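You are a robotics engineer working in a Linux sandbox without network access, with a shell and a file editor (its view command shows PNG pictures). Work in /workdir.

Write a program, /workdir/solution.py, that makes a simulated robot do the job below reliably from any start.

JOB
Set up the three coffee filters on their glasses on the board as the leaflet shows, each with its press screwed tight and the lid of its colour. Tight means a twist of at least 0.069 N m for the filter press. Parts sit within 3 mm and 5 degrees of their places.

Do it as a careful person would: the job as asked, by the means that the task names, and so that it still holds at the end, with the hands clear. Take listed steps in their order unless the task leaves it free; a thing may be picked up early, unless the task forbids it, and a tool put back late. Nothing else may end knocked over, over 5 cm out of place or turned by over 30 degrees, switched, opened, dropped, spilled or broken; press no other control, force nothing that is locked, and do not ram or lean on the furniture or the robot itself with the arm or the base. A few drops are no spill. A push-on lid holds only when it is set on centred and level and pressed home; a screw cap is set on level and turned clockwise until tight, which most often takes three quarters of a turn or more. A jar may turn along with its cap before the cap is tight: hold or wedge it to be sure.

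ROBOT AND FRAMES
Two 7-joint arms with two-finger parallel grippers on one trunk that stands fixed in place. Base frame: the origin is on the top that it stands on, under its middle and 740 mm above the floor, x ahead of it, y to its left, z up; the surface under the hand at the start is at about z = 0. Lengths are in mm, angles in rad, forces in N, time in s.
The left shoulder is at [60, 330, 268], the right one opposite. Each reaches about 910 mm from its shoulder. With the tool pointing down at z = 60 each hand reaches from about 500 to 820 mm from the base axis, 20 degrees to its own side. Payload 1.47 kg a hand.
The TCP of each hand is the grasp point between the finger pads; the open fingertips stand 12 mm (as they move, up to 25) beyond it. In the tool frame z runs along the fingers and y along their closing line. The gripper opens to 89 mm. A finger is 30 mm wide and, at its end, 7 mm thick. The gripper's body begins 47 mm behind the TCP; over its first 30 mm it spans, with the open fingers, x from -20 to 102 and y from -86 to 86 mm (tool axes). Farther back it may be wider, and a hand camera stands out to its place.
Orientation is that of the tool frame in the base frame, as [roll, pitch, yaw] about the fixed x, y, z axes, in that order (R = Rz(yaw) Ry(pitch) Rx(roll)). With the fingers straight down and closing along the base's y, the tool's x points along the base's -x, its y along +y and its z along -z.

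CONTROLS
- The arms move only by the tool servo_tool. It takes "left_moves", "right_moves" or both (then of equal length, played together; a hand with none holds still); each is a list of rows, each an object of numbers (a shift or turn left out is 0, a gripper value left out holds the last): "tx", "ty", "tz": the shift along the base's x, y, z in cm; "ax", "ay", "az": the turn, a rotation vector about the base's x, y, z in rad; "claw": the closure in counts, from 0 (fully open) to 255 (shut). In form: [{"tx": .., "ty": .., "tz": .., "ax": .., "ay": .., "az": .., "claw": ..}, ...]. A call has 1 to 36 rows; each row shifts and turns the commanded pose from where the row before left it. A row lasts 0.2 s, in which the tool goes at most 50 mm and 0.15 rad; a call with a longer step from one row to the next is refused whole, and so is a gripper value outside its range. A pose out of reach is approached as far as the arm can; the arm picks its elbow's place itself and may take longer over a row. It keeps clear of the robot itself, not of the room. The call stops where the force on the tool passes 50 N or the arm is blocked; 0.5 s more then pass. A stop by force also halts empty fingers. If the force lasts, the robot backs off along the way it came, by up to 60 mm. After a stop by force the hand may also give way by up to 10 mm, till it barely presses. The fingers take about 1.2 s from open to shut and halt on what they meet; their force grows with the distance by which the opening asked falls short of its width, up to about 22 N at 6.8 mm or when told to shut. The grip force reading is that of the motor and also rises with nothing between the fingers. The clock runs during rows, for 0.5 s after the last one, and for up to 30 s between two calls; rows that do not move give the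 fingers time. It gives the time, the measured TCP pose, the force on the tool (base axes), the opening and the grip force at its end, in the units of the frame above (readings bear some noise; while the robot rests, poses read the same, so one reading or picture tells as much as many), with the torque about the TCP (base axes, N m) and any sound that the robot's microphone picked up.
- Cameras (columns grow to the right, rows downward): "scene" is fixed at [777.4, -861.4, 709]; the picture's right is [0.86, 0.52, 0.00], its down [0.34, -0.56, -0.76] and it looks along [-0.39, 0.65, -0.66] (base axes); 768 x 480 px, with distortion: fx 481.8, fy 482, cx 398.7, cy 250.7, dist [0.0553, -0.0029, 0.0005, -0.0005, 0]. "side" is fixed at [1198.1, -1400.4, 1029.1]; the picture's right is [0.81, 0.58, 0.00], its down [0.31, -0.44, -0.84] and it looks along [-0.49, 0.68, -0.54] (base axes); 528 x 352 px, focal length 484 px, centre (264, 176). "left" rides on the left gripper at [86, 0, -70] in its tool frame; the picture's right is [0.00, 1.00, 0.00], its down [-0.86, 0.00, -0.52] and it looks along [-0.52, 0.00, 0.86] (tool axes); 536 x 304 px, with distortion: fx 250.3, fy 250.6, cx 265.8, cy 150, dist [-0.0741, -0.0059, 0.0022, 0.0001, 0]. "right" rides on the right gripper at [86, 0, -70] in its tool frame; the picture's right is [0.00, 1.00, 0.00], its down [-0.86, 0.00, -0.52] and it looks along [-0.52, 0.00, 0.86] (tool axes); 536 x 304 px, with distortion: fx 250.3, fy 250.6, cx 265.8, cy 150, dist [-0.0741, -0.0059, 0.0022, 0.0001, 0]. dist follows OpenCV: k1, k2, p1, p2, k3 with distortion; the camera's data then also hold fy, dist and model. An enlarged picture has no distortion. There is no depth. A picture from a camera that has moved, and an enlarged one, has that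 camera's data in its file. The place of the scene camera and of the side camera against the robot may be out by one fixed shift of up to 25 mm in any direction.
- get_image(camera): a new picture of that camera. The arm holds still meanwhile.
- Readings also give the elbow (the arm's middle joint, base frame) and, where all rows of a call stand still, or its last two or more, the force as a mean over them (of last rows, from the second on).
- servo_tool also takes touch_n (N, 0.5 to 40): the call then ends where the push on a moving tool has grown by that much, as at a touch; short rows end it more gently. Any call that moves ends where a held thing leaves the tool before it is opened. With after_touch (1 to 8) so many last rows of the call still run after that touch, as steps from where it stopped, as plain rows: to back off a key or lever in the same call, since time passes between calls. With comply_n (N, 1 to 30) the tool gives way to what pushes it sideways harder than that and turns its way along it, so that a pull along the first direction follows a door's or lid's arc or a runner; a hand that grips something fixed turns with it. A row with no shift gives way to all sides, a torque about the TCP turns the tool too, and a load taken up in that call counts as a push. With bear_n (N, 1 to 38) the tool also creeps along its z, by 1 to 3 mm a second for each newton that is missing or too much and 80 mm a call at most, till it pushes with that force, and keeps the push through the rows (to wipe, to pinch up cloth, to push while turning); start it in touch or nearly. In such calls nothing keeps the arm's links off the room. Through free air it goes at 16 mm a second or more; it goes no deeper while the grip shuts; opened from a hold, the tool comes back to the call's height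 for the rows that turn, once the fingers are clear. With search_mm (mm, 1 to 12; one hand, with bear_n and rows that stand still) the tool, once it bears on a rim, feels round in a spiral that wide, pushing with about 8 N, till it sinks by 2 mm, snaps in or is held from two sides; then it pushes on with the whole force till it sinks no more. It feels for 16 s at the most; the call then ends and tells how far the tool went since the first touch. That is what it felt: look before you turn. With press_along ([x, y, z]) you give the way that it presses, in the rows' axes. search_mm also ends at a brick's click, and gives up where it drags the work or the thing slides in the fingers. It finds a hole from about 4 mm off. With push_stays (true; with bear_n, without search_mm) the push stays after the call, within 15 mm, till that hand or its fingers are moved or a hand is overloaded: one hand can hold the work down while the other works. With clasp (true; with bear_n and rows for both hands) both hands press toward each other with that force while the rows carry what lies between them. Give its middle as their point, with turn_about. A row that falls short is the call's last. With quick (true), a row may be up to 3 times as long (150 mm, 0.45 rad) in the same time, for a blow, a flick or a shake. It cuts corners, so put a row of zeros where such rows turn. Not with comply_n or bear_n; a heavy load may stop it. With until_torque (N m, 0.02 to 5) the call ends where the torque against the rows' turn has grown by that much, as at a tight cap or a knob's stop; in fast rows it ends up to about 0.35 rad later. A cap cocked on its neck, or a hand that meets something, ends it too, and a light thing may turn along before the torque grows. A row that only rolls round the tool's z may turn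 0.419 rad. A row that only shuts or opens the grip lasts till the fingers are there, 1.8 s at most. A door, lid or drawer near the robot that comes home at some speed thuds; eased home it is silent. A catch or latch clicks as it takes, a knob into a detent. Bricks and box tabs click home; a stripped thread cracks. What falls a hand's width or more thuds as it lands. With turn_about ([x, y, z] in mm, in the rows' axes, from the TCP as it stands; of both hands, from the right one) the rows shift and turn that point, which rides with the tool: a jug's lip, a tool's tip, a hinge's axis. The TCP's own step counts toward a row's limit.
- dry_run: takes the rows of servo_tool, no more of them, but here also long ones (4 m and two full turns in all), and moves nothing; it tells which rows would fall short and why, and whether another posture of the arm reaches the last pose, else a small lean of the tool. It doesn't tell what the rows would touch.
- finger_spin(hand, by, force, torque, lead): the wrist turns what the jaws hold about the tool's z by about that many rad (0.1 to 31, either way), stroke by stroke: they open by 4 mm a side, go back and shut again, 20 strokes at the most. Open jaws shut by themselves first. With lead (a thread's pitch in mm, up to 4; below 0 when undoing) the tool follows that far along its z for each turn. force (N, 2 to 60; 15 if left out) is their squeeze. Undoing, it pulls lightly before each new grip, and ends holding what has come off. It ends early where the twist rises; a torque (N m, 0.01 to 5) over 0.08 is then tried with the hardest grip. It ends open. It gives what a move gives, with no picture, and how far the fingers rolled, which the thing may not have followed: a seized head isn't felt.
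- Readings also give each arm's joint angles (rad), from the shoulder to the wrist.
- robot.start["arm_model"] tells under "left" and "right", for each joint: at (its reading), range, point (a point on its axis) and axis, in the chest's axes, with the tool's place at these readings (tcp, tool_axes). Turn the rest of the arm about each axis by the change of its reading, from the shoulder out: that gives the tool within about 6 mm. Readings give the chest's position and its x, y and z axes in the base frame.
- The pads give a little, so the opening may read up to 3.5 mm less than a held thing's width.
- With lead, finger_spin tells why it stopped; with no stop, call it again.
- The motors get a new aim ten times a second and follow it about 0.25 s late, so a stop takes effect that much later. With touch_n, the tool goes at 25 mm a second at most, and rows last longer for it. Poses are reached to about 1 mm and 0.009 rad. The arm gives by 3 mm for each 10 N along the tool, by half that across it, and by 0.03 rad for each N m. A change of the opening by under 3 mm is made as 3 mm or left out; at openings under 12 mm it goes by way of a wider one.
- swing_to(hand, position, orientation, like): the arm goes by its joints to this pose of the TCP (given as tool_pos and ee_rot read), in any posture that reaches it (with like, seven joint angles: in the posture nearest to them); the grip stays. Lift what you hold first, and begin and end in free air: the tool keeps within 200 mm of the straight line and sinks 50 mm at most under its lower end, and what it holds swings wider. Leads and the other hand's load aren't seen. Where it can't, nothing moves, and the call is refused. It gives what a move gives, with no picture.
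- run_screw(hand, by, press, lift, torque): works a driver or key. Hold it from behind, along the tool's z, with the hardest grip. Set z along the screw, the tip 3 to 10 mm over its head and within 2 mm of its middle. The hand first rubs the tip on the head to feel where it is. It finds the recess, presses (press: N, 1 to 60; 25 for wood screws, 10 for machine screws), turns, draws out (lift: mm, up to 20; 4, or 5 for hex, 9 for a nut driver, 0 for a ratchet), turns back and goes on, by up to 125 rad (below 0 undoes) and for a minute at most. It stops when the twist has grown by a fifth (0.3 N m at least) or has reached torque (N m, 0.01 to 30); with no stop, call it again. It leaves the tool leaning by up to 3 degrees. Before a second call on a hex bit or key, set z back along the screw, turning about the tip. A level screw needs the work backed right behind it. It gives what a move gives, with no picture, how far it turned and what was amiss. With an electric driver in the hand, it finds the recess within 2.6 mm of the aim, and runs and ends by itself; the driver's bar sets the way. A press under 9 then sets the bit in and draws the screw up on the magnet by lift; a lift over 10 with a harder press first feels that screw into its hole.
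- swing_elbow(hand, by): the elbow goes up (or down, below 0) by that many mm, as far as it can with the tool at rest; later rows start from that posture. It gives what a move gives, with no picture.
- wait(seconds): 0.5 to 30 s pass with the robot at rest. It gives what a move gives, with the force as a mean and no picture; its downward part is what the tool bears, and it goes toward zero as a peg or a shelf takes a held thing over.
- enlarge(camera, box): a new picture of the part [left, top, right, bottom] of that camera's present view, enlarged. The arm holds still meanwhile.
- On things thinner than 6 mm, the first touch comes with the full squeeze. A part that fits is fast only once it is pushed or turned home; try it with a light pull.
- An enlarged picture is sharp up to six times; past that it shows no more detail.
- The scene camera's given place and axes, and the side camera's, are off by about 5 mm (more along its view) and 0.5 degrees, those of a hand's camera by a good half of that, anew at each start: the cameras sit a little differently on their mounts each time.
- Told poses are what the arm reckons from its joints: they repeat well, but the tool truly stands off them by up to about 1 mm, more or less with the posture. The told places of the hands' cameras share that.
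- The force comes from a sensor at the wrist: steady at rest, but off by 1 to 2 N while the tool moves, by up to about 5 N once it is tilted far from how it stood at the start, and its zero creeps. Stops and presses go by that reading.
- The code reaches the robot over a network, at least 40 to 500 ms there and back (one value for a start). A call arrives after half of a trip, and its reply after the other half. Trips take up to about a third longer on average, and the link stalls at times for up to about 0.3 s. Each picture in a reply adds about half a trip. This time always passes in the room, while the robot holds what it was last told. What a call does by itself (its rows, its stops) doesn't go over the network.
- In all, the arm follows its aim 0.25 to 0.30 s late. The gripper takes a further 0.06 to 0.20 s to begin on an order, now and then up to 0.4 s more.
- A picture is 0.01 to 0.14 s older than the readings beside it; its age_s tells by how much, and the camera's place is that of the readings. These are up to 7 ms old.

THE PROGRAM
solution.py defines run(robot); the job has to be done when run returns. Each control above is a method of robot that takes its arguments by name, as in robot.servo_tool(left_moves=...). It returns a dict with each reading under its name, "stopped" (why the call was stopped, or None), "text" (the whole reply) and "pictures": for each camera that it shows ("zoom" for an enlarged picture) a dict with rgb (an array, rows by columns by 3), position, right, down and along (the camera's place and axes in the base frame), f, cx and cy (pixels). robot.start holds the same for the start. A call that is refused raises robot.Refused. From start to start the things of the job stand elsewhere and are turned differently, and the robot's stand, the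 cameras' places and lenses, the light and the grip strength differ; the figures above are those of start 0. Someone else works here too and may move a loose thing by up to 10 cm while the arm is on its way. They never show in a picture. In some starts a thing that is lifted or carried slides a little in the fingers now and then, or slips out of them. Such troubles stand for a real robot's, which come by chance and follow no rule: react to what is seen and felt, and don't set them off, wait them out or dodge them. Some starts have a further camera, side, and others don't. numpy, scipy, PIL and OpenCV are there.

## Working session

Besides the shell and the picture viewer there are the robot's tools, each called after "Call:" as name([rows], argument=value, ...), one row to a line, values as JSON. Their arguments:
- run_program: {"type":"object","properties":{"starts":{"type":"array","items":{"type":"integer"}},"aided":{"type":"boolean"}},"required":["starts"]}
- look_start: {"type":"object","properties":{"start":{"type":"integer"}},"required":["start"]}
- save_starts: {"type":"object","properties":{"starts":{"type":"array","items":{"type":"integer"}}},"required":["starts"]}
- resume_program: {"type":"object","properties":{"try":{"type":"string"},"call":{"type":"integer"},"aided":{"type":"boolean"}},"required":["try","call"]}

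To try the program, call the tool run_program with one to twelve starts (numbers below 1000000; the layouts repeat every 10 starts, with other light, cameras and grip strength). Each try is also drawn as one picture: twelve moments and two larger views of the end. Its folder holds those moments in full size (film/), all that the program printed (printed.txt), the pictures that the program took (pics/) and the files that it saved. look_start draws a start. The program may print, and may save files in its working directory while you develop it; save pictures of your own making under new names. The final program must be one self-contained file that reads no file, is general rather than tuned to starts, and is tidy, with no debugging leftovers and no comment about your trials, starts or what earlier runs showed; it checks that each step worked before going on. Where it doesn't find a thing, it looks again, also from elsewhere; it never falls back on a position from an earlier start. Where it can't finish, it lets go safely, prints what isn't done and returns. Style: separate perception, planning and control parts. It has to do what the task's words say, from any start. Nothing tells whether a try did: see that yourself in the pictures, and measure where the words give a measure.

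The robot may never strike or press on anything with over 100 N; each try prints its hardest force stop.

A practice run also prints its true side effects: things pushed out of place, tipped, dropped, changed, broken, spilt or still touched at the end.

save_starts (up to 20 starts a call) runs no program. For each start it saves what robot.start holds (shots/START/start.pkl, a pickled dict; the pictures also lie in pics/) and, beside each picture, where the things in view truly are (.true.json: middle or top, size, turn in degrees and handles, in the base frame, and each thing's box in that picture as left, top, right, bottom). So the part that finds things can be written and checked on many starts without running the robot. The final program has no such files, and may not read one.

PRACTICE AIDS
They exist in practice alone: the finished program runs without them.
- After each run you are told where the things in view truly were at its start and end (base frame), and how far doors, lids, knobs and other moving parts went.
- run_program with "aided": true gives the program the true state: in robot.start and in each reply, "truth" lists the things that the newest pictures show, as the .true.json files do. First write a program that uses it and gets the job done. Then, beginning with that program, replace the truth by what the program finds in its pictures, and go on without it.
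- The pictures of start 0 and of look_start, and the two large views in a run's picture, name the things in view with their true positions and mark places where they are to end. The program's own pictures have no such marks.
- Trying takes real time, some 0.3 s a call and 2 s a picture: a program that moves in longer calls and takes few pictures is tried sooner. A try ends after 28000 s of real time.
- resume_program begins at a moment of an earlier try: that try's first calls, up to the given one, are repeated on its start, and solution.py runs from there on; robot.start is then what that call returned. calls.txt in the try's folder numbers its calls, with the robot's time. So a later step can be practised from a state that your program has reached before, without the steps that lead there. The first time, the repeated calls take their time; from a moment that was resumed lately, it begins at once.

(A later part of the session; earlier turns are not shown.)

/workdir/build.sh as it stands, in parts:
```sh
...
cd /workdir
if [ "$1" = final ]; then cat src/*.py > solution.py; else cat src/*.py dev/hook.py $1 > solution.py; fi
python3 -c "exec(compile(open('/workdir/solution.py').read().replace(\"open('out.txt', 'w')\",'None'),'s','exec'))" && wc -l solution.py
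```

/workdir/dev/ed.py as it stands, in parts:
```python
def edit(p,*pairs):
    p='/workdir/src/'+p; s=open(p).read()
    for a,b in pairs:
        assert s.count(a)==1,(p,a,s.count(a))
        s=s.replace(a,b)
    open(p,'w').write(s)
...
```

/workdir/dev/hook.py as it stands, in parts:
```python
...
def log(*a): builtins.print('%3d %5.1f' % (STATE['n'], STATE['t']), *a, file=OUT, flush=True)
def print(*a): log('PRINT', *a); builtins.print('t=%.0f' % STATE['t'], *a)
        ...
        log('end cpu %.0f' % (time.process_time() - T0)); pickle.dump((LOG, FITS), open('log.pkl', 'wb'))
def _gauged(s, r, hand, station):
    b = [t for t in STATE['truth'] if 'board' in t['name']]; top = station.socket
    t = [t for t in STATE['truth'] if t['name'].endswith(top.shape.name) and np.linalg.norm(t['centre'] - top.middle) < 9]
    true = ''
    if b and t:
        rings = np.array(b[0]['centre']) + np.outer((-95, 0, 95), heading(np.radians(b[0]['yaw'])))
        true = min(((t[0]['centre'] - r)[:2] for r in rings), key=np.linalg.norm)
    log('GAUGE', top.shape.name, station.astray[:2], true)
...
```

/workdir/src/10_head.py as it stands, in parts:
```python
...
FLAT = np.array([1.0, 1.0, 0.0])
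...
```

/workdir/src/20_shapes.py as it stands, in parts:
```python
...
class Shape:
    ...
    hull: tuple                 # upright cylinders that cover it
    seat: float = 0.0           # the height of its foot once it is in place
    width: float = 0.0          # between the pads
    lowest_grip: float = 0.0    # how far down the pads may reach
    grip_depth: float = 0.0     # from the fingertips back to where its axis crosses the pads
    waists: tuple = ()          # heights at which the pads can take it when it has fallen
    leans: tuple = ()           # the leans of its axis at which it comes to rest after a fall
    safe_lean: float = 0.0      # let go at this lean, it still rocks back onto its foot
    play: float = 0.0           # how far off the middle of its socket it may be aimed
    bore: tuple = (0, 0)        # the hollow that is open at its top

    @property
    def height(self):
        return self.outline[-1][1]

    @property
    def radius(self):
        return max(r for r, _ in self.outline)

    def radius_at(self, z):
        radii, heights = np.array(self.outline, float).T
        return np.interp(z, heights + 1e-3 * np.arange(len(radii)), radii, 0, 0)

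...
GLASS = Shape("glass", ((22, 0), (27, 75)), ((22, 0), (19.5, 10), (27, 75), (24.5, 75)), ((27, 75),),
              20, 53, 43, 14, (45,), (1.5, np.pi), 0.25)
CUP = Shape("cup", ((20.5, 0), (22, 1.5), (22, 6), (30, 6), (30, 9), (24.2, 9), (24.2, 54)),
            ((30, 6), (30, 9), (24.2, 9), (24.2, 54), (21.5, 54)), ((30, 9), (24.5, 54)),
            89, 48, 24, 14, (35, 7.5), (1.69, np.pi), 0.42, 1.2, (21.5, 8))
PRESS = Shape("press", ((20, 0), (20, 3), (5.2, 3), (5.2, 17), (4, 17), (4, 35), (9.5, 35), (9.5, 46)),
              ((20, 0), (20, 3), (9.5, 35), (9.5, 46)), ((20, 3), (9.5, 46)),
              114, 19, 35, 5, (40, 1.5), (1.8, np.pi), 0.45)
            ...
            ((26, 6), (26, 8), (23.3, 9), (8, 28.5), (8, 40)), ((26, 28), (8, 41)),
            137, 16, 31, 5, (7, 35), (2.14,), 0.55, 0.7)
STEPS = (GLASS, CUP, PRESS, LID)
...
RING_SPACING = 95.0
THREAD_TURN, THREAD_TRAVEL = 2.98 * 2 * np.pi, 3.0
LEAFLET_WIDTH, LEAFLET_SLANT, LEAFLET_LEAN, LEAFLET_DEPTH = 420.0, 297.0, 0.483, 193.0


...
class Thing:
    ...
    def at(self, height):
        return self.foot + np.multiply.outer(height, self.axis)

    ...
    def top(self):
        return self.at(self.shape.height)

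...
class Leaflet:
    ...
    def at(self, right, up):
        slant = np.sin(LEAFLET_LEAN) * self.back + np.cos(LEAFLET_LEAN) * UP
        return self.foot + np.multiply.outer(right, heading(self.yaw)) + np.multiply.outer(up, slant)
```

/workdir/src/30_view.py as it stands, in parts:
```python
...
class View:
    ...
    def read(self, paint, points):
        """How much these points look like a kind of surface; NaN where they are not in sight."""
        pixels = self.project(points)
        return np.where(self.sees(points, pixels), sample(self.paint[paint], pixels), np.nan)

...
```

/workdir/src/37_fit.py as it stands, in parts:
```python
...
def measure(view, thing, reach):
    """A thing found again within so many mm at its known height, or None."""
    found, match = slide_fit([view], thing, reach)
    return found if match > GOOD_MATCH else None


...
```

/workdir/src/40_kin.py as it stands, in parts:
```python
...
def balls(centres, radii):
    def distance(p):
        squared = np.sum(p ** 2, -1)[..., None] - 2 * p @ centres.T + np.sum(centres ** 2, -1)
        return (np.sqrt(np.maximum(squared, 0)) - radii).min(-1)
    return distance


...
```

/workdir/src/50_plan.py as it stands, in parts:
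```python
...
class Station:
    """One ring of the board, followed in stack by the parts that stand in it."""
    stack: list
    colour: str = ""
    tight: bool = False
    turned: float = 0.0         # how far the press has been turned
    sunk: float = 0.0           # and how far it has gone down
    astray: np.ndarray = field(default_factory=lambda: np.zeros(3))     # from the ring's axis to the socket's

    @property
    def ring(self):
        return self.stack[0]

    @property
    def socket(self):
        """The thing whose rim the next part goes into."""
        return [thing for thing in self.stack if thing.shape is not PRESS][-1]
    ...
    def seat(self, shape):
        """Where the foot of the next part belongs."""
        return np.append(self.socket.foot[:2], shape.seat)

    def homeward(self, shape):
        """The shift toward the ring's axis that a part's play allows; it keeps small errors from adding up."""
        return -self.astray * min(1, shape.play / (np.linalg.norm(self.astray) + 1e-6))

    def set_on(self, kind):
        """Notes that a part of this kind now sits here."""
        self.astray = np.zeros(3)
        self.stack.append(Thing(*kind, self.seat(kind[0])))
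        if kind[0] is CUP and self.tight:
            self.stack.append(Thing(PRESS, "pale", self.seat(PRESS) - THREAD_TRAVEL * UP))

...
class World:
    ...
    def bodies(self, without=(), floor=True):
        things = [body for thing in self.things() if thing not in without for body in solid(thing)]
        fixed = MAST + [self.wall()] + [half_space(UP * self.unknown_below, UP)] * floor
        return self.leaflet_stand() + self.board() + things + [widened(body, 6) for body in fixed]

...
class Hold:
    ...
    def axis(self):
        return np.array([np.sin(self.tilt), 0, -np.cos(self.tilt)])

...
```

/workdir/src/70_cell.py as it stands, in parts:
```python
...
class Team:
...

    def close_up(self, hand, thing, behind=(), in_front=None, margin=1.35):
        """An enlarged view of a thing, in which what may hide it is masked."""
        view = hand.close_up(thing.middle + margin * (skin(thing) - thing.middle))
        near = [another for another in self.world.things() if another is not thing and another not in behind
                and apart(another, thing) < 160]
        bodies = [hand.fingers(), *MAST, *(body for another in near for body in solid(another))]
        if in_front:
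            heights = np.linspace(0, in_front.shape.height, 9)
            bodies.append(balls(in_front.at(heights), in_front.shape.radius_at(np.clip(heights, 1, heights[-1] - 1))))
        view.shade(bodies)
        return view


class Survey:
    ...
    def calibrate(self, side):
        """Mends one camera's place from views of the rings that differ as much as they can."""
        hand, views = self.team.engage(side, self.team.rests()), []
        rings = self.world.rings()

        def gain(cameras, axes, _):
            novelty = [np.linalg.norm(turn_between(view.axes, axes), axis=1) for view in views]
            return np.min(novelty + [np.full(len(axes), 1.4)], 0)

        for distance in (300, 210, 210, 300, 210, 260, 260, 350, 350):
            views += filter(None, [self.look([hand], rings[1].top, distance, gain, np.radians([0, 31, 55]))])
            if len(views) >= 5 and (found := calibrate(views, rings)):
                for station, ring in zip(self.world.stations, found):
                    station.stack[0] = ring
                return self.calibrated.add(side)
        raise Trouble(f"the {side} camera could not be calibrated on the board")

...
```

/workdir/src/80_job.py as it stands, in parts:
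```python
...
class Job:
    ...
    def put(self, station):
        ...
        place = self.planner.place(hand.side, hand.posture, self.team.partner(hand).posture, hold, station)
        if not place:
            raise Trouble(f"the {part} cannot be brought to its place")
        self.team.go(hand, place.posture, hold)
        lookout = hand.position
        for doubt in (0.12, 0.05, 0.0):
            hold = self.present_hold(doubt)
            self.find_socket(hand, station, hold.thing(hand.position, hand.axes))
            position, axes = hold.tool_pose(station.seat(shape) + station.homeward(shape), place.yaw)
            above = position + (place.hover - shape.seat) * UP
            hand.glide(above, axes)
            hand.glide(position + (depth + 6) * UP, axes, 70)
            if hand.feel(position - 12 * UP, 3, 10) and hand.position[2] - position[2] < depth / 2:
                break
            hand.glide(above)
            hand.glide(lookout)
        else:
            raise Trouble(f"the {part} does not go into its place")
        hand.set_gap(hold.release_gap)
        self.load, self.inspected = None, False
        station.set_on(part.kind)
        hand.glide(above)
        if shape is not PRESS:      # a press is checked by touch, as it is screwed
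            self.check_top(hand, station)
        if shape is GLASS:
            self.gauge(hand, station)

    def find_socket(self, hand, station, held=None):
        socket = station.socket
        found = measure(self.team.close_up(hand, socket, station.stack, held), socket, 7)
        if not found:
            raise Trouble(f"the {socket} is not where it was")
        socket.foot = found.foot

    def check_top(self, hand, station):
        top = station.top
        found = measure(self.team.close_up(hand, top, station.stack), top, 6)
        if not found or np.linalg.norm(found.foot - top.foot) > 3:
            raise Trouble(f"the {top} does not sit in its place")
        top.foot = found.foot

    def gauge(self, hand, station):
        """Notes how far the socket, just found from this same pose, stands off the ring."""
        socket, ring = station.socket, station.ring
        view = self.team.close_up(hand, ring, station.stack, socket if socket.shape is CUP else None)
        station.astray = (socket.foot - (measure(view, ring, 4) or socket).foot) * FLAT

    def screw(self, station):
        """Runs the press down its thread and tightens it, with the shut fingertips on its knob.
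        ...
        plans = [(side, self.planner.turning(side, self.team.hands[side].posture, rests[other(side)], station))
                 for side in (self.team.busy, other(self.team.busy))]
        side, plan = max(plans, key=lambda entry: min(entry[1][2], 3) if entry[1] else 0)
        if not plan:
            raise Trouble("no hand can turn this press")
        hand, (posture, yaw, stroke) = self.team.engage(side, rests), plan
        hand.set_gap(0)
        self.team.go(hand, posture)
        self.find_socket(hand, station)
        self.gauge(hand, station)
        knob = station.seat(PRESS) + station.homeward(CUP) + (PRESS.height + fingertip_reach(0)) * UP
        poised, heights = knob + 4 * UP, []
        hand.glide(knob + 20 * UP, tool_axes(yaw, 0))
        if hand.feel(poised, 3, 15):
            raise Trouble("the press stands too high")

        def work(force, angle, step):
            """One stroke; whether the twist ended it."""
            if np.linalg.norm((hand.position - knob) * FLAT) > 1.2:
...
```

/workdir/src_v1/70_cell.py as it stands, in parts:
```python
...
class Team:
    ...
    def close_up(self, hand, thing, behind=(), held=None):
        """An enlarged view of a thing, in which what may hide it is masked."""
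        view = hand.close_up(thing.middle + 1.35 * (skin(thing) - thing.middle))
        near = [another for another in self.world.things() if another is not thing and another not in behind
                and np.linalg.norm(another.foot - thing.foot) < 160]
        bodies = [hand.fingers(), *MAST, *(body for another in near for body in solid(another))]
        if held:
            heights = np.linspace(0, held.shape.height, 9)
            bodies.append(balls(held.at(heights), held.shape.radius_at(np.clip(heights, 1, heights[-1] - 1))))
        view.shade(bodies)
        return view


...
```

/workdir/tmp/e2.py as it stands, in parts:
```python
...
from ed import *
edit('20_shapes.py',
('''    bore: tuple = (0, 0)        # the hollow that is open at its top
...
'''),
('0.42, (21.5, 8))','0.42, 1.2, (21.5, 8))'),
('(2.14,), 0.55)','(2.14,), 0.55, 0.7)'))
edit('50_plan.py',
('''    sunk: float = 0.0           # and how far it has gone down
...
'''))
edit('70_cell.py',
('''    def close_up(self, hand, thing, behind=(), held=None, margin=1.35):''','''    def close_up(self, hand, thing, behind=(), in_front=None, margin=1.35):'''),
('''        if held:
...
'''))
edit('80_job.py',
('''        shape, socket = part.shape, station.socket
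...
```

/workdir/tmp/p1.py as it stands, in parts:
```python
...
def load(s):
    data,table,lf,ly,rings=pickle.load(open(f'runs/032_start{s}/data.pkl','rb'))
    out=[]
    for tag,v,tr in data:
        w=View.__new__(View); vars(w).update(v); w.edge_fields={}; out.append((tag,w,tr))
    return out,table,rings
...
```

```bash
cd /workdir && awk '$1>=424 && $1<=443' runs/050_start100/out.txt | cut -c1-170; cat > dev/puterr.py <<'EOF'
import pickle, sys, numpy as np
np.set_printoptions(precision=2, suppress=True, linewidth=200)
res={}
for d in sys.argv[1:]:
    LOG,FITS=pickle.load(open(d+'/log.pkl','rb'))
    for j,f in enumerate(FITS):
        if f['shape'] in('glass','cup') and f['shifts'][0][1]==7:
            n=f['n']
            if n+3>=len(LOG) or LOG[n+2][2].get('touch_n')!=3 or LOG[n][3].get(LOG[n][0]+'_finger_gap',0)<8: continue
            side=LOG[n][0]; gap=LOG[n][3][side+'_finger_gap']
            name='cup' if f['shape']=='glass' else ('lid' if gap<17 else 'press')
            sock=f['found'][0][:2]
            near=lambda T,nm:[np.array(t['centre'][:2]) for t in T if t['name'].endswith(nm) and np.linalg.norm(t['centre'][:2]-sock)<8]
            a=near(LOG[n+1][3]['truth'],f['shape']); b=near(LOG[n+1][3]['truth'],name)
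            if not a or not b: continue
            from scipy.spatial.transform import Rotation as R
            ax=R.from_euler('xyz',LOG[n+1][3][side+'_ee_rot']).as_matrix(); x=ax[:2,0]/np.linalg.norm(ax[:2,0]); F=np.array([x,[-x[1],x[0]]])
            res.setdefault(name,[]).append([*(F@(sock-a[0])),*(F@(b[0]-a[0])),*(F@(b[0]-sock)),np.degrees(np.arcsin(ax[2,0]))])
for k,v in res.items():
    v=np.array(v); print(k,len(v),'sock err, part-sock true, part-aim','mean',v.mean(0),'std',v.std(0))
    for lo,hi in((-40,-7),(-7,7),(7,22),(22,70)):
        m=(v[:,6]>lo)&(v[:,6]<=hi)
        if m.sum()>2: print('   tilt',lo,hi,m.sum(),v[m].mean(0)[:6],v[m].std(0)[:6])
EOF
python dev/puterr.py runs/049_* runs/035_* runs/04[0-8]_*
```

```text
424 564.8    r servo  [ 86.3 112.1  73.2] F [-0.1  0.5  0.3] Tz 0.00 gap 32.8  
425 564.8 fit  blue lid moved [-1.1  3.4  0. ] tilt 0.0 match 0.75 err [ 1.9  1.4 -0.5] tilt 0
426 565.8    r servo  [ 84.9 115.4  72.2] F [-0.3  0.4  0.5] Tz 0.00 gap 32.8  
427 567.2    r servo {'touch_n': 5} [ 85.1 115.7  56.1] F [-0.2  0.4  0.4] Tz 0.00 gap 32.8  
428 567.2 fit  blue lid moved [-0.1 -0.4  0. ] tilt 0.0 match 0.76 err [ 1.8  1.  -0.5] tilt 0
429 568.8    r servo  [ 85.1 115.6  56.1] F [-0.3  0.3  0.4] Tz 0.00 gap 15.7  
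430 568.8 fit  blue lid moved [0.1 1.6 0. ] tilt 0.0 match 0.79 err [ 1.9  1.6 -0.5] tilt 0
430 568.8 held lid [-0.3 -0.1 -0. ] 1.0 m 0.79 err [ 1.8  1.6 -0.5] tilt 0
431 570.3    r servo  [ 84.9 115.2  68.3] F [-0.4  0.2  0.4] Tz 0.00 gap 15.7  
432 571.7    r servo  [ 84.8 115.6 138.5] F [-0.3  0.5  0.3] Tz 0.00 gap 15.7  
432 571.7 took blue lid right tilt 0 merit 21
432 571.7 >> put cpu 40
433 574.0    r swing  [330.1 -53.1 256.1] F [-0.3  0.6  0.3] Tz 0.00 gap 15.7  
434 575.9    r swing  [ 376.4 -301.9  252.9] F [-0.2  0.4  0.1] Tz 0.00 gap 15.7  
436 577.0 held lid [-0. -0.  0.] -0.0 m 0.72 err [ 1.2 -1.7 -0.1] tilt 0
437 577.0 fit  blue cup moved [-1.1 -0.6  0. ] tilt 0.0 match 0.71 err [ 1.6 -1.6  0. ] tilt 0
438 578.9    r servo  [ 419.5 -303.2  252.2] F [-0.4  0.3 -0.2] Tz 0.00 gap 15.7  
439 580.4    r servo  [ 418.8 -302.5  204.4] F [-0.2  0.4  0.5] Tz 0.01 gap 15.7  
440 582.6    r servo {'touch_n': 3} [ 419.7 -303.2  193.2] F [-0.4  0.2  1.1] Tz 0.00 gap 15.7 stopped in row 8 (right hand): the force on the tool changed by as much as 
441 583.8    r servo  [ 419.7 -303.2  193.2] F [-0.4  0.4  0.6] Tz 0.00 gap 29.6  
442 585.0    r servo  [ 418.9 -302.8  252.9] F [-0.3  0.2  0. ] Tz 0.00 gap 29.6  
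443 585.0 fit  blue lid moved [ 1.9 -0.5  0. ] tilt 0.0 match 0.68 err [ 1.5 -1.1 -0.5] tilt 0
443 585.0 >> transfer cpu 41
443 585.0 >> take cpu 42
cup 72 sock err, part-sock true, part-aim mean [-0.16 -0.27 -0.11 -0.03  0.04  0.24  2.2 ] std [ 0.98  0.9   1.07  0.91  0.75  0.49 13.53]
   tilt -40 -7 12 [ 0.46 -0.24  0.46  0.15  0.    0.39] [1.34 1.05 1.67 0.8  1.26 0.61]
   tilt -7 7 38 [-0.17 -0.23 -0.2  -0.02 -0.03  0.21] [0.76 0.95 0.84 0.93 0.55 0.51]
   tilt 7 22 19 [-0.36 -0.34 -0.19 -0.09  0.17  0.26] [0.88 0.69 0.88 0.93 0.66 0.35]
   tilt 22 70 3 [-1.17 -0.49 -0.81 -0.43  0.36  0.06] [0.97 0.8  0.89 0.61 0.62 0.35]
press 63 sock err, part-sock true, part-aim mean [-0.41 -0.28  0.04  0.08  0.46  0.36  1.18] std [ 0.72  0.72  0.81  0.79  0.68  0.59 15.38]
   tilt -40 -7 9 [-0.06 -0.26  0.61  0.15  0.66  0.41] [0.96 0.69 1.1  0.63 1.1  0.59]
   tilt -7 7 43 [-0.5  -0.25  0.    0.1   0.5   0.35] [0.67 0.75 0.74 0.78 0.56 0.56]
   tilt 7 22 6 [-0.68 -0.84 -0.2  -0.5   0.49  0.34] [0.34 0.4  0.62 0.91 0.38 0.63]
   tilt 22 70 5 [-0.02 -0.   -0.37  0.43 -0.35  0.44] [0.54 0.25 0.46 0.68 0.19 0.73]
lid 54 sock err, part-sock true, part-aim mean [-0.31 -0.48 -0.32 -0.16 -0.    0.32  6.37] std [0.8  0.67 0.8  0.77 0.52 0.55 9.83]
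   tilt -7 7 36 [-0.48 -0.33 -0.41 -0.03  0.08  0.31] [0.82 0.57 0.79 0.74 0.49 0.63]
   tilt 7 22 13 [-0.03 -0.94 -0.17 -0.57 -0.14  0.36] [0.64 0.76 0.73 0.76 0.53 0.35]
   tilt 22 70 5 [ 0.17 -0.38 -0.02 -0.04 -0.19  0.35] [0.56 0.58 0.92 0.59 0.59 0.17]
```

```bash
cd /workdir && cat > tmp/e3.py <<'EOF'
import sys; sys.path.insert(0,'dev')
from ed import *
edit('20_shapes.py',
('''    play: float = 0.0           # how far off the middle of its socket it may be aimed
''',''),
('0.42, 1.2, (21.5, 8))','0.42, (21.5, 8))'),
('(2.14,), 0.55, 0.7)','(2.14,), 0.55)'),
('THREAD_TURN, THREAD_TRAVEL = 2.98 * 2 * np.pi, 3.0\n', 'THREAD_TURN, THREAD_TRAVEL = 2.98 * 2 * np.pi, 3.0\nPLAY = 1.2      # a cup in its glass and a lid in its cup have at least so much\n'),
('''    @property
    def lean(self):
        return np.arccos(np.clip(self.axis[2], -1, 1))
''','''    def seen_at(self, foot):
        """Averages a new sighting with what was known, unless the thing has clearly moved."""
        self.foot = foot if np.linalg.norm(foot - self.foot) > 2.5 else (self.foot + foot) / 2

    @property
    def lean(self):
        return np.arccos(np.clip(self.axis[2], -1, 1))
'''))
edit('50_plan.py',
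('''    astray: np.ndarray = field(default_factory=lambda: np.zeros(3))     # from the ring's axis to the socket's
''',''),
('''        """Where the foot of the next part belongs."""
        return np.append(self.socket.foot[:2], shape.seat)

    def homeward(self, shape):
        """The shift toward the ring's axis that a part's play allows; it keeps small errors from adding up."""
        return -self.astray * min(1, shape.play / (np.linalg.norm(self.astray) + 1e-6))
''','''        """Where the foot of the next part belongs."""
        return np.append(self.socket.foot[:2], shape.seat) + (shape is not PRESS) * self.homeward()

    def homeward(self):
        """The shift from the socket's axis toward the ring's that keeps small errors from adding up in the stack."""
        offset = (self.ring.foot - self.socket.foot) * FLAT
        return offset * PLAY / max(np.linalg.norm(offset), PLAY)
'''),
('''        self.astray = np.zeros(3)
''',''))
edit('70_cell.py',
('''                for station, ring in zip(self.world.stations, found):
                    station.stack[0] = ring
''','''                for ring, seen in zip(rings, found):
                    ring.foot = (ring.foot + seen.foot) / 2 if self.calibrated else seen.foot
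'''))
edit('80_job.py',
('station.seat(shape) + station.homeward(shape)','station.seat(shape)'),
('''        if shape is GLASS:
            self.gauge(hand, station)
''',''),
('        socket.foot = found.foot\n','        socket.seen_at(found.foot)\n'),
('        top.foot = found.foot\n','        top.seen_at(found.foot)\n'),
('''
    def gauge(self, hand, station):
        """Notes how far the socket, just found from this same pose, stands off the ring."""
        socket, ring = station.socket, station.ring
        view = self.team.close_up(hand, ring, station.stack, socket if socket.shape is CUP else None)
        station.astray = (socket.foot - (measure(view, ring, 4) or socket).foot) * FLAT
''',''),
('''        self.gauge(hand, station)
        knob = station.seat(PRESS) + station.homeward(CUP) +''','''        knob = station.seat(PRESS) + station.homeward() +'''),
('''        self.find_socket(hand, station)
        self.gauge(hand, station)
''','''        self.find_socket(hand, station)
'''))
edit('70_cell.py',
('''behind=(), in_front=None, margin=1.35):''','''behind=(), held=None, margin=1.35):'''),
('''        if in_front:
            heights = np.linspace(0, in_front.shape.height, 9)
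            bodies.append(balls(in_front.at(heights), in_front.shape.radius_at(np.clip(heights, 1, heights[-1] - 1))))
''','''        if held:
            heights = np.linspace(0, held.shape.height, 9)
            bodies.append(balls(held.at(heights), held.shape.radius_at(np.clip(heights, 1, heights[-1] - 1))))
'''))
s=open('dev/hook.py').read(); open('dev/hook.py','w').write(s[:s.index('def _gauged')])
EOF
python tmp/e3.py && grep -n "gauge\|astray" src/*.py; ./build.sh; for d in runs/049_* runs/050_* runs/035_*; do awk '/>> put/{if(n>1)printf "%s:%d ",w,n; n=0;on=1} />> (transfer|screw|let_go|review)/{on=0} on&&/(held|SLID) /{n++;w=$4} END{if(n>1)printf "%s:%d ",w,n}' $d/out.txt; done; echo
```

```text
2513 solution.py
Setback::2 lid:2 Setback::2 
```

Call:
run_program(starts=[110,111,113,114,117,118,119,125,126,122], aided=true)

```text
start 110: the program ran to its end; ended at 770 s after 539 calls; force stops 0; side effects: none; picture: runs/051_start110/film.png
truly, at the start (base frame, mm): serving board middle [343.0, -243.0, 14.0], turned -39.0 degrees; small glass middle [334.0, -62.0, 38.0], turned -46.0 degrees; red filter cup middle [615.0, -369.0, 27.0], turned -44.0 degrees; red filter lid middle [98.0, -123.0, 21.0], turned -18.0 degrees; small glass middle [193.0, 40.0, 38.0], turned -50.0 degrees; gold filter cup middle [725.0, -390.0, 27.0], turned -50.0 degrees; gold filter lid middle [194.0, -82.0, 21.0], turned -32.0 degrees; small glass middle [270.0, 103.0, 38.0], turned -34.0 degrees; blue filter cup middle [550.0, -269.0, 27.0], turned -38.0 degrees; blue filter lid middle [83.0, 114.0, 21.0], turned -40.0 degrees; filter press middle [441.0, -436.0, 23.0], turned -26.0 degrees; filter press middle [545.0, -510.0, 23.0], turned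 -36.0 degrees; filter press middle [628.0, -529.0, 23.0], turned -13.0 degrees; leaflet middle [588.0, -34.0, 133.0], turned -34.0 degrees
truly, at the end (base frame, mm): serving board middle [343.0, -243.0, 14.0], turned -39.0 degrees; small glass middle [418.0, -302.0, 58.0], turned -12.0 degrees; red filter cup middle [270.0, -183.0, 116.0], turned -23.0 degrees; red filter lid middle [269.0, -183.0, 158.0], turned -31.0 degrees; small glass middle [344.0, -243.0, 58.0], turned -147.0 degrees; gold filter cup middle [344.0, -243.0, 116.0], turned -26.0 degrees; gold filter lid middle [343.0, -243.0, 158.0], turned -8.0 degrees; small glass middle [269.0, -183.0, 58.0], turned -36.0 degrees; blue filter cup middle [418.0, -302.0, 116.0], turned -74.0 degrees; blue filter lid middle [417.0, -302.0, 158.0], turned 116.0 degrees; filter press middle [270.0, -183.0, 134.0], turned -62.0 degrees; filter press middle [344.0, -243.0, 134.0], turned -8.0 degrees; filter press middle [418.0, -302.0, 134.0], turned 14.0 degrees
t=124 Setback: things on the table have moved
t=770 The three filters are set up.

start 111: the program ran to its end; ended at 719 s after 508 calls; force stops 0; side effects: none; picture: runs/051_start111/film.png
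truly, at the start (base frame, mm): serving board middle [401.0, 47.0, 14.0], turned 173.0 degrees; small glass middle [556.0, -150.0, 38.0], turned -170.0 degrees; red filter cup middle [96.0, -85.0, 27.0], turned 176.0 degrees; red filter lid middle [626.0, -58.0, 21.0], turned 178.0 degrees; small glass middle [684.0, -164.0, 38.0], turned 147.0 degrees; gold filter cup middle [-24.0, -125.0, 27.0], turned 155.0 degrees; gold filter lid middle [647.0, 70.0, 21.0], turned 178.0 degrees; small glass middle [809.0, -166.0, 38.0], turned -179.0 degrees; blue filter cup middle [261.0, -132.0, 27.0], turned 148.0 degrees; blue filter lid middle [769.0, 29.0, 21.0], turned -171.0 degrees; filter press middle [173.0, 74.0, 23.0], turned 157.0 degrees; filter press middle [113.0, -1.0, 23.0], turned -142.0 degrees; filter press middle [89.0, 69.0, 23.0], turned 174.0 degrees; leaflet middle [515.0, -332.0, 133.0], turned -178.0 degrees
truly, at the end (base frame, mm): serving board middle [401.0, 47.0, 14.0], turned 173.0 degrees; small glass middle [308.0, 59.0, 58.0], turned -40.0 degrees; red filter cup middle [495.0, 35.0, 116.0], turned -38.0 degrees; red filter lid middle [495.0, 35.0, 158.0], turned -122.0 degrees; small glass middle [402.0, 48.0, 58.0], turned -96.0 degrees; gold filter cup middle [402.0, 48.0, 116.0], turned 84.0 degrees; gold filter lid middle [402.0, 48.0, 158.0], turned 106.0 degrees; small glass middle [496.0, 35.0, 58.0], turned 131.0 degrees; blue filter cup middle [308.0, 59.0, 116.0], turned -82.0 degrees; blue filter lid middle [308.0, 58.0, 158.0], turned 45.0 degrees; filter press middle [402.0, 48.0, 134.0], turned 88.0 degrees; filter press middle [495.0, 35.0, 134.0], turned 163.0 degrees; filter press middle [308.0, 59.0, 134.0], turned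 164.0 degrees; leaflet middle [515.0, -332.0, 133.0], turned -178.0 degrees
t=719 The three filters are set up.

start 113: the program ran to its end; ended at 1017 s after 571 calls; force stops 0; side effects: none; picture: runs/051_start113/film.png
truly, at the start (base frame, mm): serving board middle [454.0, 25.0, 14.0], turned 174.0 degrees; small glass middle [606.0, -102.0, 38.0], turned 174.0 degrees; red filter cup middle [219.0, -132.0, 27.0], turned -170.0 degrees; red filter lid middle [763.0, 179.0, 21.0], turned 153.0 degrees; small glass middle [712.0, -56.0, 38.0], turned -165.0 degrees; gold filter cup middle [97.0, -76.0, 27.0], turned -175.0 degrees; gold filter lid middle [703.0, 47.0, 21.0], turned 157.0 degrees; small glass middle [857.0, -19.0, 38.0], turned -166.0 degrees; blue filter cup middle [346.0, -146.0, 27.0], turned -180.0 degrees; blue filter lid middle [833.0, 76.0, 21.0], turned -170.0 degrees; filter press middle [237.0, -26.0, 23.0], turned 168.0 degrees; filter press middle [245.0, 68.0, 23.0], turned -163.0 degrees; filter press middle [25.0, 133.0, 23.0], turned 173.0 degrees; leaflet middle [500.0, -335.0, 133.0], turned -180.0 degrees
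truly, at the end (base frame, mm): serving board middle [454.0, 25.0, 14.0], turned 174.0 degrees; small glass middle [360.0, 35.0, 58.0], turned -141.0 degrees; red filter cup middle [549.0, 15.0, 116.0], turned -43.0 degrees; red filter lid middle [549.0, 16.0, 158.0], turned 70.0 degrees; small glass middle [454.0, 26.0, 58.0], turned -170.0 degrees; gold filter cup middle [455.0, 25.0, 116.0], turned -139.0 degrees; gold filter lid middle [454.0, 25.0, 158.0], turned 121.0 degrees; small glass middle [549.0, 15.0, 58.0], turned -73.0 degrees; blue filter cup middle [360.0, 34.0, 116.0], turned 125.0 degrees; blue filter lid middle [359.0, 35.0, 158.0], turned 58.0 degrees; filter press middle [549.0, 15.0, 134.0], turned -87.0 degrees; filter press middle [455.0, 25.0, 134.0], turned 143.0 degrees; filter press middle [360.0, 34.0, 134.0], turned -85.0 degrees; leaflet middle [500.0, -335.0, 133.0], turned -180.0 degrees
t=164 Setback: the glass is not where it was
t=1017 The three filters are set up.

start 114: the program ran to its end; ended at 694 s after 507 calls; force stops 0; side effects: none; picture: runs/051_start114/film.png
truly, at the start (base frame, mm): serving board middle [382.0, 43.0, 14.0], turned -175.0 degrees; small glass middle [607.0, -169.0, 38.0], turned 163.0 degrees; red filter cup middle [137.0, -159.0, 27.0], turned -177.0 degrees; red filter lid middle [735.0, 99.0, 21.0], turned 164.0 degrees; small glass middle [698.0, -180.0, 38.0], turned -168.0 degrees; gold filter cup middle [26.0, -129.0, 27.0], turned 162.0 degrees; gold filter lid middle [625.0, -11.0, 21.0], turned -164.0 degrees; small glass middle [726.0, -85.0, 38.0], turned -167.0 degrees; blue filter cup middle [285.0, -92.0, 27.0], turned -171.0 degrees; blue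 filter lid middle [751.0, -2.0, 21.0], turned -155.0 degrees; filter press middle [165.0, 1.0, 23.0], turned -161.0 degrees; filter press middle [83.0, -27.0, 23.0], turned 170.0 degrees; filter press middle [70.0, 126.0, 23.0], turned -163.0 degrees; leaflet middle [387.0, -338.0, 133.0], turned -174.0 degrees
truly, at the end (base frame, mm): serving board middle [382.0, 43.0, 14.0], turned -175.0 degrees; small glass middle [287.0, 34.0, 58.0], turned -80.0 degrees; red filter cup middle [476.0, 51.0, 116.0], turned -75.0 degrees; red filter lid middle [476.0, 51.0, 158.0], turned 68.0 degrees; small glass middle [382.0, 43.0, 58.0], turned -123.0 degrees; gold filter cup middle [382.0, 42.0, 116.0], turned -96.0 degrees; gold filter lid middle [381.0, 42.0, 158.0], turned -164.0 degrees; small glass middle [476.0, 51.0, 58.0], turned -133.0 degrees; blue filter cup middle [287.0, 34.0, 116.0], turned -168.0 degrees; blue filter lid middle [287.0, 34.0, 158.0], turned 61.0 degrees; filter press middle [476.0, 51.0, 134.0], turned -72.0 degrees; filter press middle [287.0, 34.0, 134.0], turned 127.0 degrees; filter press middle [382.0, 42.0, 134.0], turned 132.0 degrees; leaflet middle [387.0, -338.0, 133.0], turned -174.0 degrees
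t=694 The three filters are set up.

start 117: the program ran to its end; ended at 1038 s after 682 calls; force stops 0; side effects: none; picture: runs/051_start117/film.png
truly, at the start (base frame, mm): serving board middle [359.0, 198.0, 14.0], turned -134.0 degrees; small glass middle [550.0, 303.0, 38.0], turned -157.0 degrees; red filter cup middle [219.0, -84.0, 27.0], turned -141.0 degrees; red filter lid middle [485.0, 472.0, 21.0], turned -154.0 degrees; small glass middle [613.0, 367.0, 38.0], turned -151.0 degrees; gold filter cup middle [102.0, -153.0, 27.0], turned -150.0 degrees; gold filter lid middle [320.0, 372.0, 21.0], turned -111.0 degrees; small glass middle [757.0, 384.0, 38.0], turned -163.0 degrees; blue filter cup middle [255.0, 0.0, 27.0], turned -135.0 degrees; blue filter lid middle [631.0, 487.0, 21.0], turned -154.0 degrees; filter press middle [154.0, 118.0, 23.0], turned -99.0 degrees; filter press middle [182.0, 41.0, 23.0], turned -114.0 degrees; filter press middle [136.0, -12.0, 23.0], turned -109.0 degrees; leaflet middle [576.0, 49.0, 133.0], turned -146.0 degrees
truly, at the end (base frame, mm): serving board middle [359.0, 198.0, 14.0], turned -134.0 degrees; small glass middle [360.0, 197.0, 58.0], turned -170.0 degrees; red filter cup middle [426.0, 267.0, 116.0], turned -96.0 degrees; red filter lid middle [426.0, 266.0, 158.0], turned 158.0 degrees; small glass middle [426.0, 266.0, 58.0], turned -110.0 degrees; gold filter cup middle [360.0, 197.0, 116.0], turned -25.0 degrees; gold filter lid middle [360.0, 197.0, 158.0], turned -110.0 degrees; small glass middle [294.0, 129.0, 58.0], turned -142.0 degrees; blue filter cup middle [294.0, 129.0, 116.0], turned -79.0 degrees; blue filter lid middle [293.0, 129.0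, 158.0], turned 159.0 degrees
t=94 Setback: the left arm was stopped: stopped (left hand): the held thing left the tool; the commanded pose is now the measured one
t=279 Setback: the glass is not where it was
t=1038 The three filters are set up.

start 118: the program ran to its end; ended at 775 s after 524 calls; force stops 0; side effects: none; picture: runs/051_start118/film.png
truly, at the start (base frame, mm): serving board middle [381.0, 206.0, 14.0], turned -156.0 degrees; small glass middle [571.0, 308.0, 38.0], turned -130.0 degrees; red filter cup middle [191.0, -62.0, 27.0], turned -123.0 degrees; red filter lid middle [498.0, 514.0, 21.0], turned -109.0 degrees; small glass middle [621.0, 383.0, 38.0], turned -147.0 degrees; gold filter cup middle [144.0, -145.0, 27.0], turned -121.0 degrees; gold filter lid middle [507.0, 394.0, 21.0], turned -125.0 degrees; small glass middle [716.0, 449.0, 38.0], turned -124.0 degrees; blue filter cup middle [369.0, -54.0, 27.0], turned -163.0 degrees; blue filter lid middle [605.0, 511.0, 21.0], turned -134.0 degrees; filter press middle [171.0, 115.0, 23.0], turned -157.0 degrees; filter press middle [120.0, 61.0, 23.0], turned -111.0 degrees; filter press middle [46.0, -98.0, 23.0], turned -140.0 degrees; leaflet middle [647.0, 63.0, 133.0], turned -132.0 degrees
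truly, at the end (base frame, mm): serving board middle [381.0, 206.0, 14.0], turned -156.0 degrees; small glass middle [295.0, 166.0, 58.0], turned -144.0 degrees; red filter cup middle [469.0, 242.0, 116.0], turned -86.0 degrees; red filter lid middle [469.0, 243.0, 158.0], turned 131.0 degrees; small glass middle [383.0, 205.0, 58.0], turned -161.0 degrees; gold filter cup middle [382.0, 205.0, 116.0], turned 18.0 degrees; gold filter lid middle [382.0, 205.0, 158.0], turned -76.0 degrees; small glass middle [469.0, 243.0, 58.0], turned -90.0 degrees; blue filter cup middle [295.0, 166.0, 116.0], turned -116.0 degrees; blue filter lid middle [295.0, 167.0, 158.0], turned -134.0 degrees; filter press middle [382.0, 205.0, 134.0], turned 151.0 degrees; filter press middle [469.0, 242.0, 134.0], turned -132.0 degrees; filter press middle [295.0, 166.0, 134.0], turned -124.0 degrees
t=658 Setback: things on the table have moved
t=775 The three filters are set up.

start 119: the program ran to its end; ended at 972 s after 603 calls; force stops 0; side effects: none; picture: runs/051_start119/film.png
truly, at the start (base frame, mm): serving board middle [332.0, -185.0, 14.0], turned -82.0 degrees; small glass middle [459.0, -69.0, 38.0], turned -110.0 degrees; red filter cup middle [433.0, -512.0, 27.0], turned -91.0 degrees; red filter lid middle [172.0, 123.0, 21.0], turned -74.0 degrees; small glass middle [468.0, 104.0, 38.0], turned -85.0 degrees; gold filter cup middle [457.0, -595.0, 27.0], turned -93.0 degrees; gold filter lid middle [195.0, -75.0, 21.0], turned -118.0 degrees; small glass middle [490.0, 196.0, 38.0], turned -58.0 degrees; blue filter cup middle [457.0, -426.0, 27.0], turned -68.0 degrees; blue filter lid middle [314.0, 229.0, 21.0], turned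 -57.0 degrees; filter press middle [340.0, -439.0, 23.0], turned -75.0 degrees; filter press middle [169.0, -502.0, 23.0], turned -112.0 degrees; filter press middle [301.0, -530.0, 23.0], turned -75.0 degrees; leaflet middle [636.0, -188.0, 133.0], turned -87.0 degrees
truly, at the end (base frame, mm): serving board middle [332.0, -185.0, 14.0], turned -82.0 degrees; small glass middle [320.0, -91.0, 58.0], turned -137.0 degrees; red filter cup middle [321.0, -90.0, 116.0], turned 78.0 degrees; red filter lid middle [321.0, -90.0, 158.0], turned 178.0 degrees; small glass middle [334.0, -185.0, 58.0], turned -132.0 degrees; gold filter cup middle [334.0, -185.0, 116.0], turned 101.0 degrees; gold filter lid middle [334.0, -185.0, 158.0], turned -82.0 degrees; small glass middle [346.0, -279.0, 58.0], turned -141.0 degrees; blue filter cup middle [347.0, -279.0, 116.0], turned 161.0 degrees; blue filter lid middle [347.0, -279.0, 158.0], turned -153.0 degrees; filter press middle [334.0, -185.0, 134.0], turned -144.0 degrees; filter press middle [347.0, -279.0, 134.0], turned -124.0 degrees; filter press middle [321.0, -90.0, 134.0], turned 134.0 degrees
t=298 Setback: the right hand did not arrive: stopped in row 4 (right hand): the held thing left the tool; the commanded pose is now the measured one
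t=972 The three filters are set up.

start 125: the program ran to its end; ended at 1009 s after 565 calls; force stops 0; side effects: none; picture: runs/051_start125/film.png
truly, at the start (base frame, mm): serving board middle [396.0, -35.0, 14.0], turned -155.0 degrees; small glass middle [612.0, -95.0, 38.0], turned -164.0 degrees; red filter cup middle [178.0, -162.0, 27.0], turned -172.0 degrees; red filter lid middle [741.0, 103.0, 21.0], turned -169.0 degrees; small glass middle [712.0, -62.0, 38.0], turned 163.0 degrees; gold filter cup middle [14.0, -208.0, 27.0], turned -178.0 degrees; gold filter lid middle [495.0, 140.0, 21.0], turned -158.0 degrees; small glass middle [812.0, -84.0, 38.0], turned -171.0 degrees; blue filter cup middle [181.0, -54.0, 27.0], turned 173.0 degrees; blue filter lid middle [828.0, 71.0, 21.0], turned 148.0 degrees; filter press middle [200.0, 62.0, 23.0], turned 173.0 degrees; filter press middle [97.0, -7.0, 23.0], turned 148.0 degrees; filter press middle [-3.0, -110.0, 23.0], turned -142.0 degrees; leaflet middle [439.0, -325.0, 133.0], turned -178.0 degrees
truly, at the end (base frame, mm): serving board middle [396.0, -35.0, 14.0], turned -155.0 degrees; small glass middle [311.0, -74.0, 58.0], turned -118.0 degrees; red filter cup middle [484.0, 7.0, 116.0], turned -58.0 degrees; red filter lid middle [484.0, 6.0, 158.0], turned 107.0 degrees; small glass middle [397.0, -34.0, 58.0], turned -139.0 degrees; gold filter cup middle [398.0, -33.0, 116.0], turned 158.0 degrees; gold filter lid middle [398.0, -34.0, 158.0], turned 153.0 degrees; small glass middle [483.0, 6.0, 58.0], turned -79.0 degrees; blue filter cup middle [312.0, -74.0, 116.0], turned 94.0 degrees; blue filter lid middle [312.0, -74.0, 158.0], turned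 16.0 degrees; filter press middle [484.0, 7.0, 134.0], turned 167.0 degrees; filter press middle [312.0, -74.0, 134.0], turned 93.0 degrees; filter press middle [398.0, -33.0, 134.0], turned 136.0 degrees; leaflet middle [439.0, -325.0, 133.0], turned -178.0 degrees
t=91 Setback: things on the table have moved
t=1009 The three filters are set up.

start 126: the program ran to its end; ended at 734 s after 498 calls; force stops 0; side effects: none; picture: runs/051_start126/film.png
truly, at the start (base frame, mm): serving board middle [292.0, 297.0, 14.0], turned -150.0 degrees; small glass middle [492.0, 388.0, 38.0], turned -141.0 degrees; red filter cup middle [112.0, 27.0, 27.0], turned -134.0 degrees; red filter lid middle [355.0, 525.0, 21.0], turned -145.0 degrees; small glass middle [617.0, 372.0, 38.0], turned -156.0 degrees; gold filter cup middle [121.0, -113.0, 27.0], turned -146.0 degrees; gold filter lid middle [436.0, 447.0, 21.0], turned -116.0 degrees; small glass middle [650.0, 497.0, 38.0], turned -163.0 degrees; blue filter cup middle [214.0, 59.0, 27.0], turned -154.0 degrees; blue filter lid middle [582.0, 590.0, 21.0], turned -150.0 degrees; filter press middle [136.0, 160.0, 23.0], turned -151.0 degrees; filter press middle [22.0, 160.0, 23.0], turned -143.0 degrees; filter press middle [79.0, -49.0, 23.0], turned -125.0 degrees; leaflet middle [436.0, 61.0, 133.0], turned -135.0 degrees
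truly, at the end (base frame, mm): serving board middle [292.0, 297.0, 14.0], turned -150.0 degrees; small glass middle [209.0, 250.0, 58.0], turned 53.0 degrees; red filter cup middle [375.0, 344.0, 116.0], turned 106.0 degrees; red filter lid middle [375.0, 345.0, 158.0], turned -109.0 degrees; small glass middle [292.0, 297.0, 58.0], turned -26.0 degrees; gold filter cup middle [292.0, 298.0, 116.0], turned 73.0 degrees; gold filter lid middle [293.0, 298.0, 158.0], turned 163.0 degrees; small glass middle [375.0, 345.0, 58.0], turned 124.0 degrees; blue filter cup middle [209.0, 250.0, 116.0], turned 37.0 degrees; blue filter lid middle [209.0, 251.0, 158.0], turned 138.0 degrees; filter press middle [375.0, 344.0, 134.0], turned 79.0 degrees; filter press middle [209.0, 250.0, 134.0], turned -173.0 degrees
t=734 The three filters are set up.

start 122: the program ran to its end; ended at 860 s after 520 calls; force stops 0; side effects: none; picture: runs/051_start122/film.png
truly, at the start (base frame, mm): serving board middle [383.0, -20.0, 14.0], turned -180.0 degrees; small glass middle [604.0, -128.0, 38.0], turned 174.0 degrees; red filter cup middle [140.0, -189.0, 27.0], turned -151.0 degrees; red filter lid middle [661.0, 105.0, 21.0], turned -162.0 degrees; small glass middle [709.0, -105.0, 38.0], turned 174.0 degrees; gold filter cup middle [5.0, -155.0, 27.0], turned -147.0 degrees; gold filter lid middle [667.0, -1.0, 21.0], turned 152.0 degrees; small glass middle [798.0, -125.0, 38.0], turned -143.0 degrees; blue filter cup middle [129.0, -86.0, 27.0], turned 157.0 degrees; blue filter lid middle [815.0, 63.0, 21.0], turned 173.0 degrees; filter press middle [178.0, 2.0, 23.0], turned -151.0 degrees; filter press middle [146.0, 122.0, 23.0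], turned 174.0 degrees; filter press middle [17.0, 117.0, 23.0], turned -166.0 degrees; leaflet middle [507.0, -324.0, 133.0], turned -165.0 degrees
truly, at the end (base frame, mm): serving board middle [383.0, -20.0, 14.0], turned -180.0 degrees; small glass middle [290.0, -22.0, 58.0], turned -128.0 degrees; red filter cup middle [479.0, -21.0, 116.0], turned -78.0 degrees; red filter lid middle [479.0, -22.0, 158.0], turned 174.0 degrees; small glass middle [385.0, -21.0, 58.0], turned -128.0 degrees; gold filter cup middle [385.0, -22.0, 116.0], turned 121.0 degrees; gold filter lid middle [384.0, -21.0, 158.0], turned 140.0 degrees; small glass middle [480.0, -20.0, 58.0], turned 153.0 degrees; blue filter cup middle [289.0, -21.0, 116.0], turned -162.0 degrees; blue filter lid middle [289.0, -22.0, 158.0], turned 41.0 degrees; filter press middle [479.0, -21.0, 134.0], turned 165.0 degrees; filter press middle [385.0, -22.0, 134.0], turned 121.0 degrees; filter press middle [289.0, -21.0, 134.0], turned -124.0 degrees; leaflet middle [507.0, -324.0, 133.0], turned -165.0 degrees
t=860 The three filters are set up.
```

```bash
cd /workdir && python dev/offs.py runs/051_* | head -12 && python dev/drift.py runs/051_* && python dev/puterr.py runs/051_* | grep -v tilt; grep -E " calib " runs/051_start122/out.txt runs/050_start102/out.txt | cut -c1-200; grep "fit  gold ring" runs/051_start122/out.txt | tail -3
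```

```text
runs/051_start110 [1.4 1.  1.  1.4 0.8 1. ] 3
runs/051_start111 [1.4 1.  1.  1.4 1.4 1. ] 3
runs/051_start113 [1.  1.4 1.4 1.  1.1 1. ] 3
runs/051_start114 [0.8 1.  1.  1.  1.4 1.4] 3
runs/051_start117 [1.4 1.  1.  1.4 1.4 1. ] 3
runs/051_start118 [2.2 1.  1.  2.9 2.  1. ] 3
runs/051_start119 [2.  1.4 0.  2.4 2.4 1.4] 3
runs/051_start122 [2.8 1.4 1.4 2.8 2.2 2.2] 3
runs/051_start125 [1.6 1.4 1.  2.8 2.4 1. ] 3
runs/051_start126 [0.9 1.  1.  1.  1.7 1.4] 3
g-r c-g l-c c-r l-r l-g
[1.2 0.7 0.7 1.5 1.3 0.8] [2.1 1.4 1.  2.7 2.2 1.4] [2.8 1.4 1.4 2.9 2.4 2.2]
30
glass-ring               [ 0.49 -0.21] [0.83 0.7 ]
glass drift till screw   [ 0.14 -0.04] [0.38 0.37]
glass drift in screw     [0.19 0.1 ] [0.56 0.45]
glass after              [0.06 0.03] [0.21 0.13]
cup-glass                [ 0.33 -0.04] [0.64 0.59]
cup drift in screw       [0.14 0.22] [0.81 0.76]
lid-cup                  [-0.29  0.03] [0.57 0.56]
lid-ring                 [ 0.81 -0.25] [1.01 0.67]
cup 30 sock err, part-sock true, part-aim mean [-0.1  -0.36 -0.08 -0.2   0.02  0.16  1.36] std [ 0.95  0.83  0.98  0.86  1.4   1.18 14.06]
press 29 sock err, part-sock true, part-aim mean [-0.15 -0.42  0.4  -0.05  0.55  0.38 -2.3 ] std [ 0.61  0.69  0.87  0.69  0.93  0.6  14.99]
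lid 28 sock err, part-sock true, part-aim mean [-0.36 -0.25  0.04  0.2   0.4   0.45  6.43] std [ 0.58  0.71  0.88  0.87  1.04  1.05 10.23]
runs/051_start122/out.txt: 28  39.3 calib [0.6 3.8 4.6] [-0.13, -0.48, 0.13] [array([478.2, -19.8]), array([383.2, -20.1]), array([288.2, -20.5])] [[383.0, -20.0, 14.0]]
runs/051_start122/out.txt: 45  67.6 calib [ 1.5  1.1 -2.3] [0.06, -0.28, -0.06] [array([478.6, -21. ]), array([383.6, -21.4]), array([288.6, -21.9])] [[383.0, -20.0, 14.0]]
runs/050_start102/out.txt: 28  32.1 calib [-0.4  0.1 -1.1] [-0.07, -0.0, -0.05] [array([478.3, -19.4]), array([383.3, -20. ]), array([288.3, -20.6])] [[383.0, -20.0, 14.0]]
runs/050_start102/out.txt: 45  54.5 calib [ 0.3  2.1 -4.9] [0.15, -0.19, 0.07] [array([478., -20.]), array([383. , -20.6]), array([288. , -21.2])] [[383.0, -20.0, 14.0]]
 73 114.7 fit  gold ring moved [-0.4 -0.9  0. ] tilt 0.0 match 0.56 
 96 149.4 fit  gold ring moved [ 0.4 -0.5  0. ] tilt 0.0 match 0.50 
120 185.4 fit  gold ring moved [-0.3 -1.4  0. ] tilt 0.0 match 0.54 
```

```bash
cd /workdir && cat > dev/aimerr.py <<'EOF'
import pickle, sys, numpy as np
from scipy.spatial.transform import Rotation as R
np.set_printoptions(precision=2, suppress=True, linewidth=200)
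res={}
for d in sys.argv[1:]:
    LOG,FITS=pickle.load(open(d+'/log.pkl','rb'))
    for f in FITS:
        if f['shifts'][0][1]==6 and f['foot'][2]>15 and not f['tilts']:
            t=[np.array(t['centre'][:2]) for t in f['truth'] if t['name'].endswith(f['shape']) and np.linalg.norm(t['centre'][:2]-f['foot'][:2])<8]
            if not t: continue
            side,_,_,r=LOG[f['n']-2]
            ax=R.from_euler('xyz',r[side+'_ee_rot']).as_matrix(); x=ax[:2,0]/np.linalg.norm(ax[:2,0]); F=np.array([x,[-x[1],x[0]]])
            o=f['foot'][:2]-[60,330 if side=='left' else -330]; o/=np.linalg.norm(o); G=np.array([o,[-o[1],o[0]]])
            e=t[0]-f['foot'][:2]; m=f['found'][0][:2]-t[0]
            res.setdefault(f['shape'],[]).append([*(F@e),*(G@e),*e,*(F@m),np.degrees(np.arcsin(ax[2,0])),side=='left'])
for k,v in res.items():
    v=np.array(v); print(k,len(v),'true-aim tool, outward, base; seen-true tool',v.mean(0)[:8],v.std(0)[:8])
    for s in(0,1): m=v[:,9]==s; print('   left' if s else '   right',m.sum(),v[m].mean(0)[:8],v[m].std(0)[:8])
EOF
python dev/aimerr.py runs/049_* runs/051_* runs/035_* runs/04[0-8]_*
```

```text
Traceback (most recent call last):
  File "/workdir/dev/aimerr.py", line 12, in <module>
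    ax=R.from_euler('xyz',r[side+'_ee_rot']).as_matrix(); x=ax[:2,0]/np.linalg.norm(ax[:2,0]); F=np.array([x,[-x[1],x[0]]])
                          ~^^^^^^^^^^^^^^^^
KeyError: 'left_ee_rot'
```

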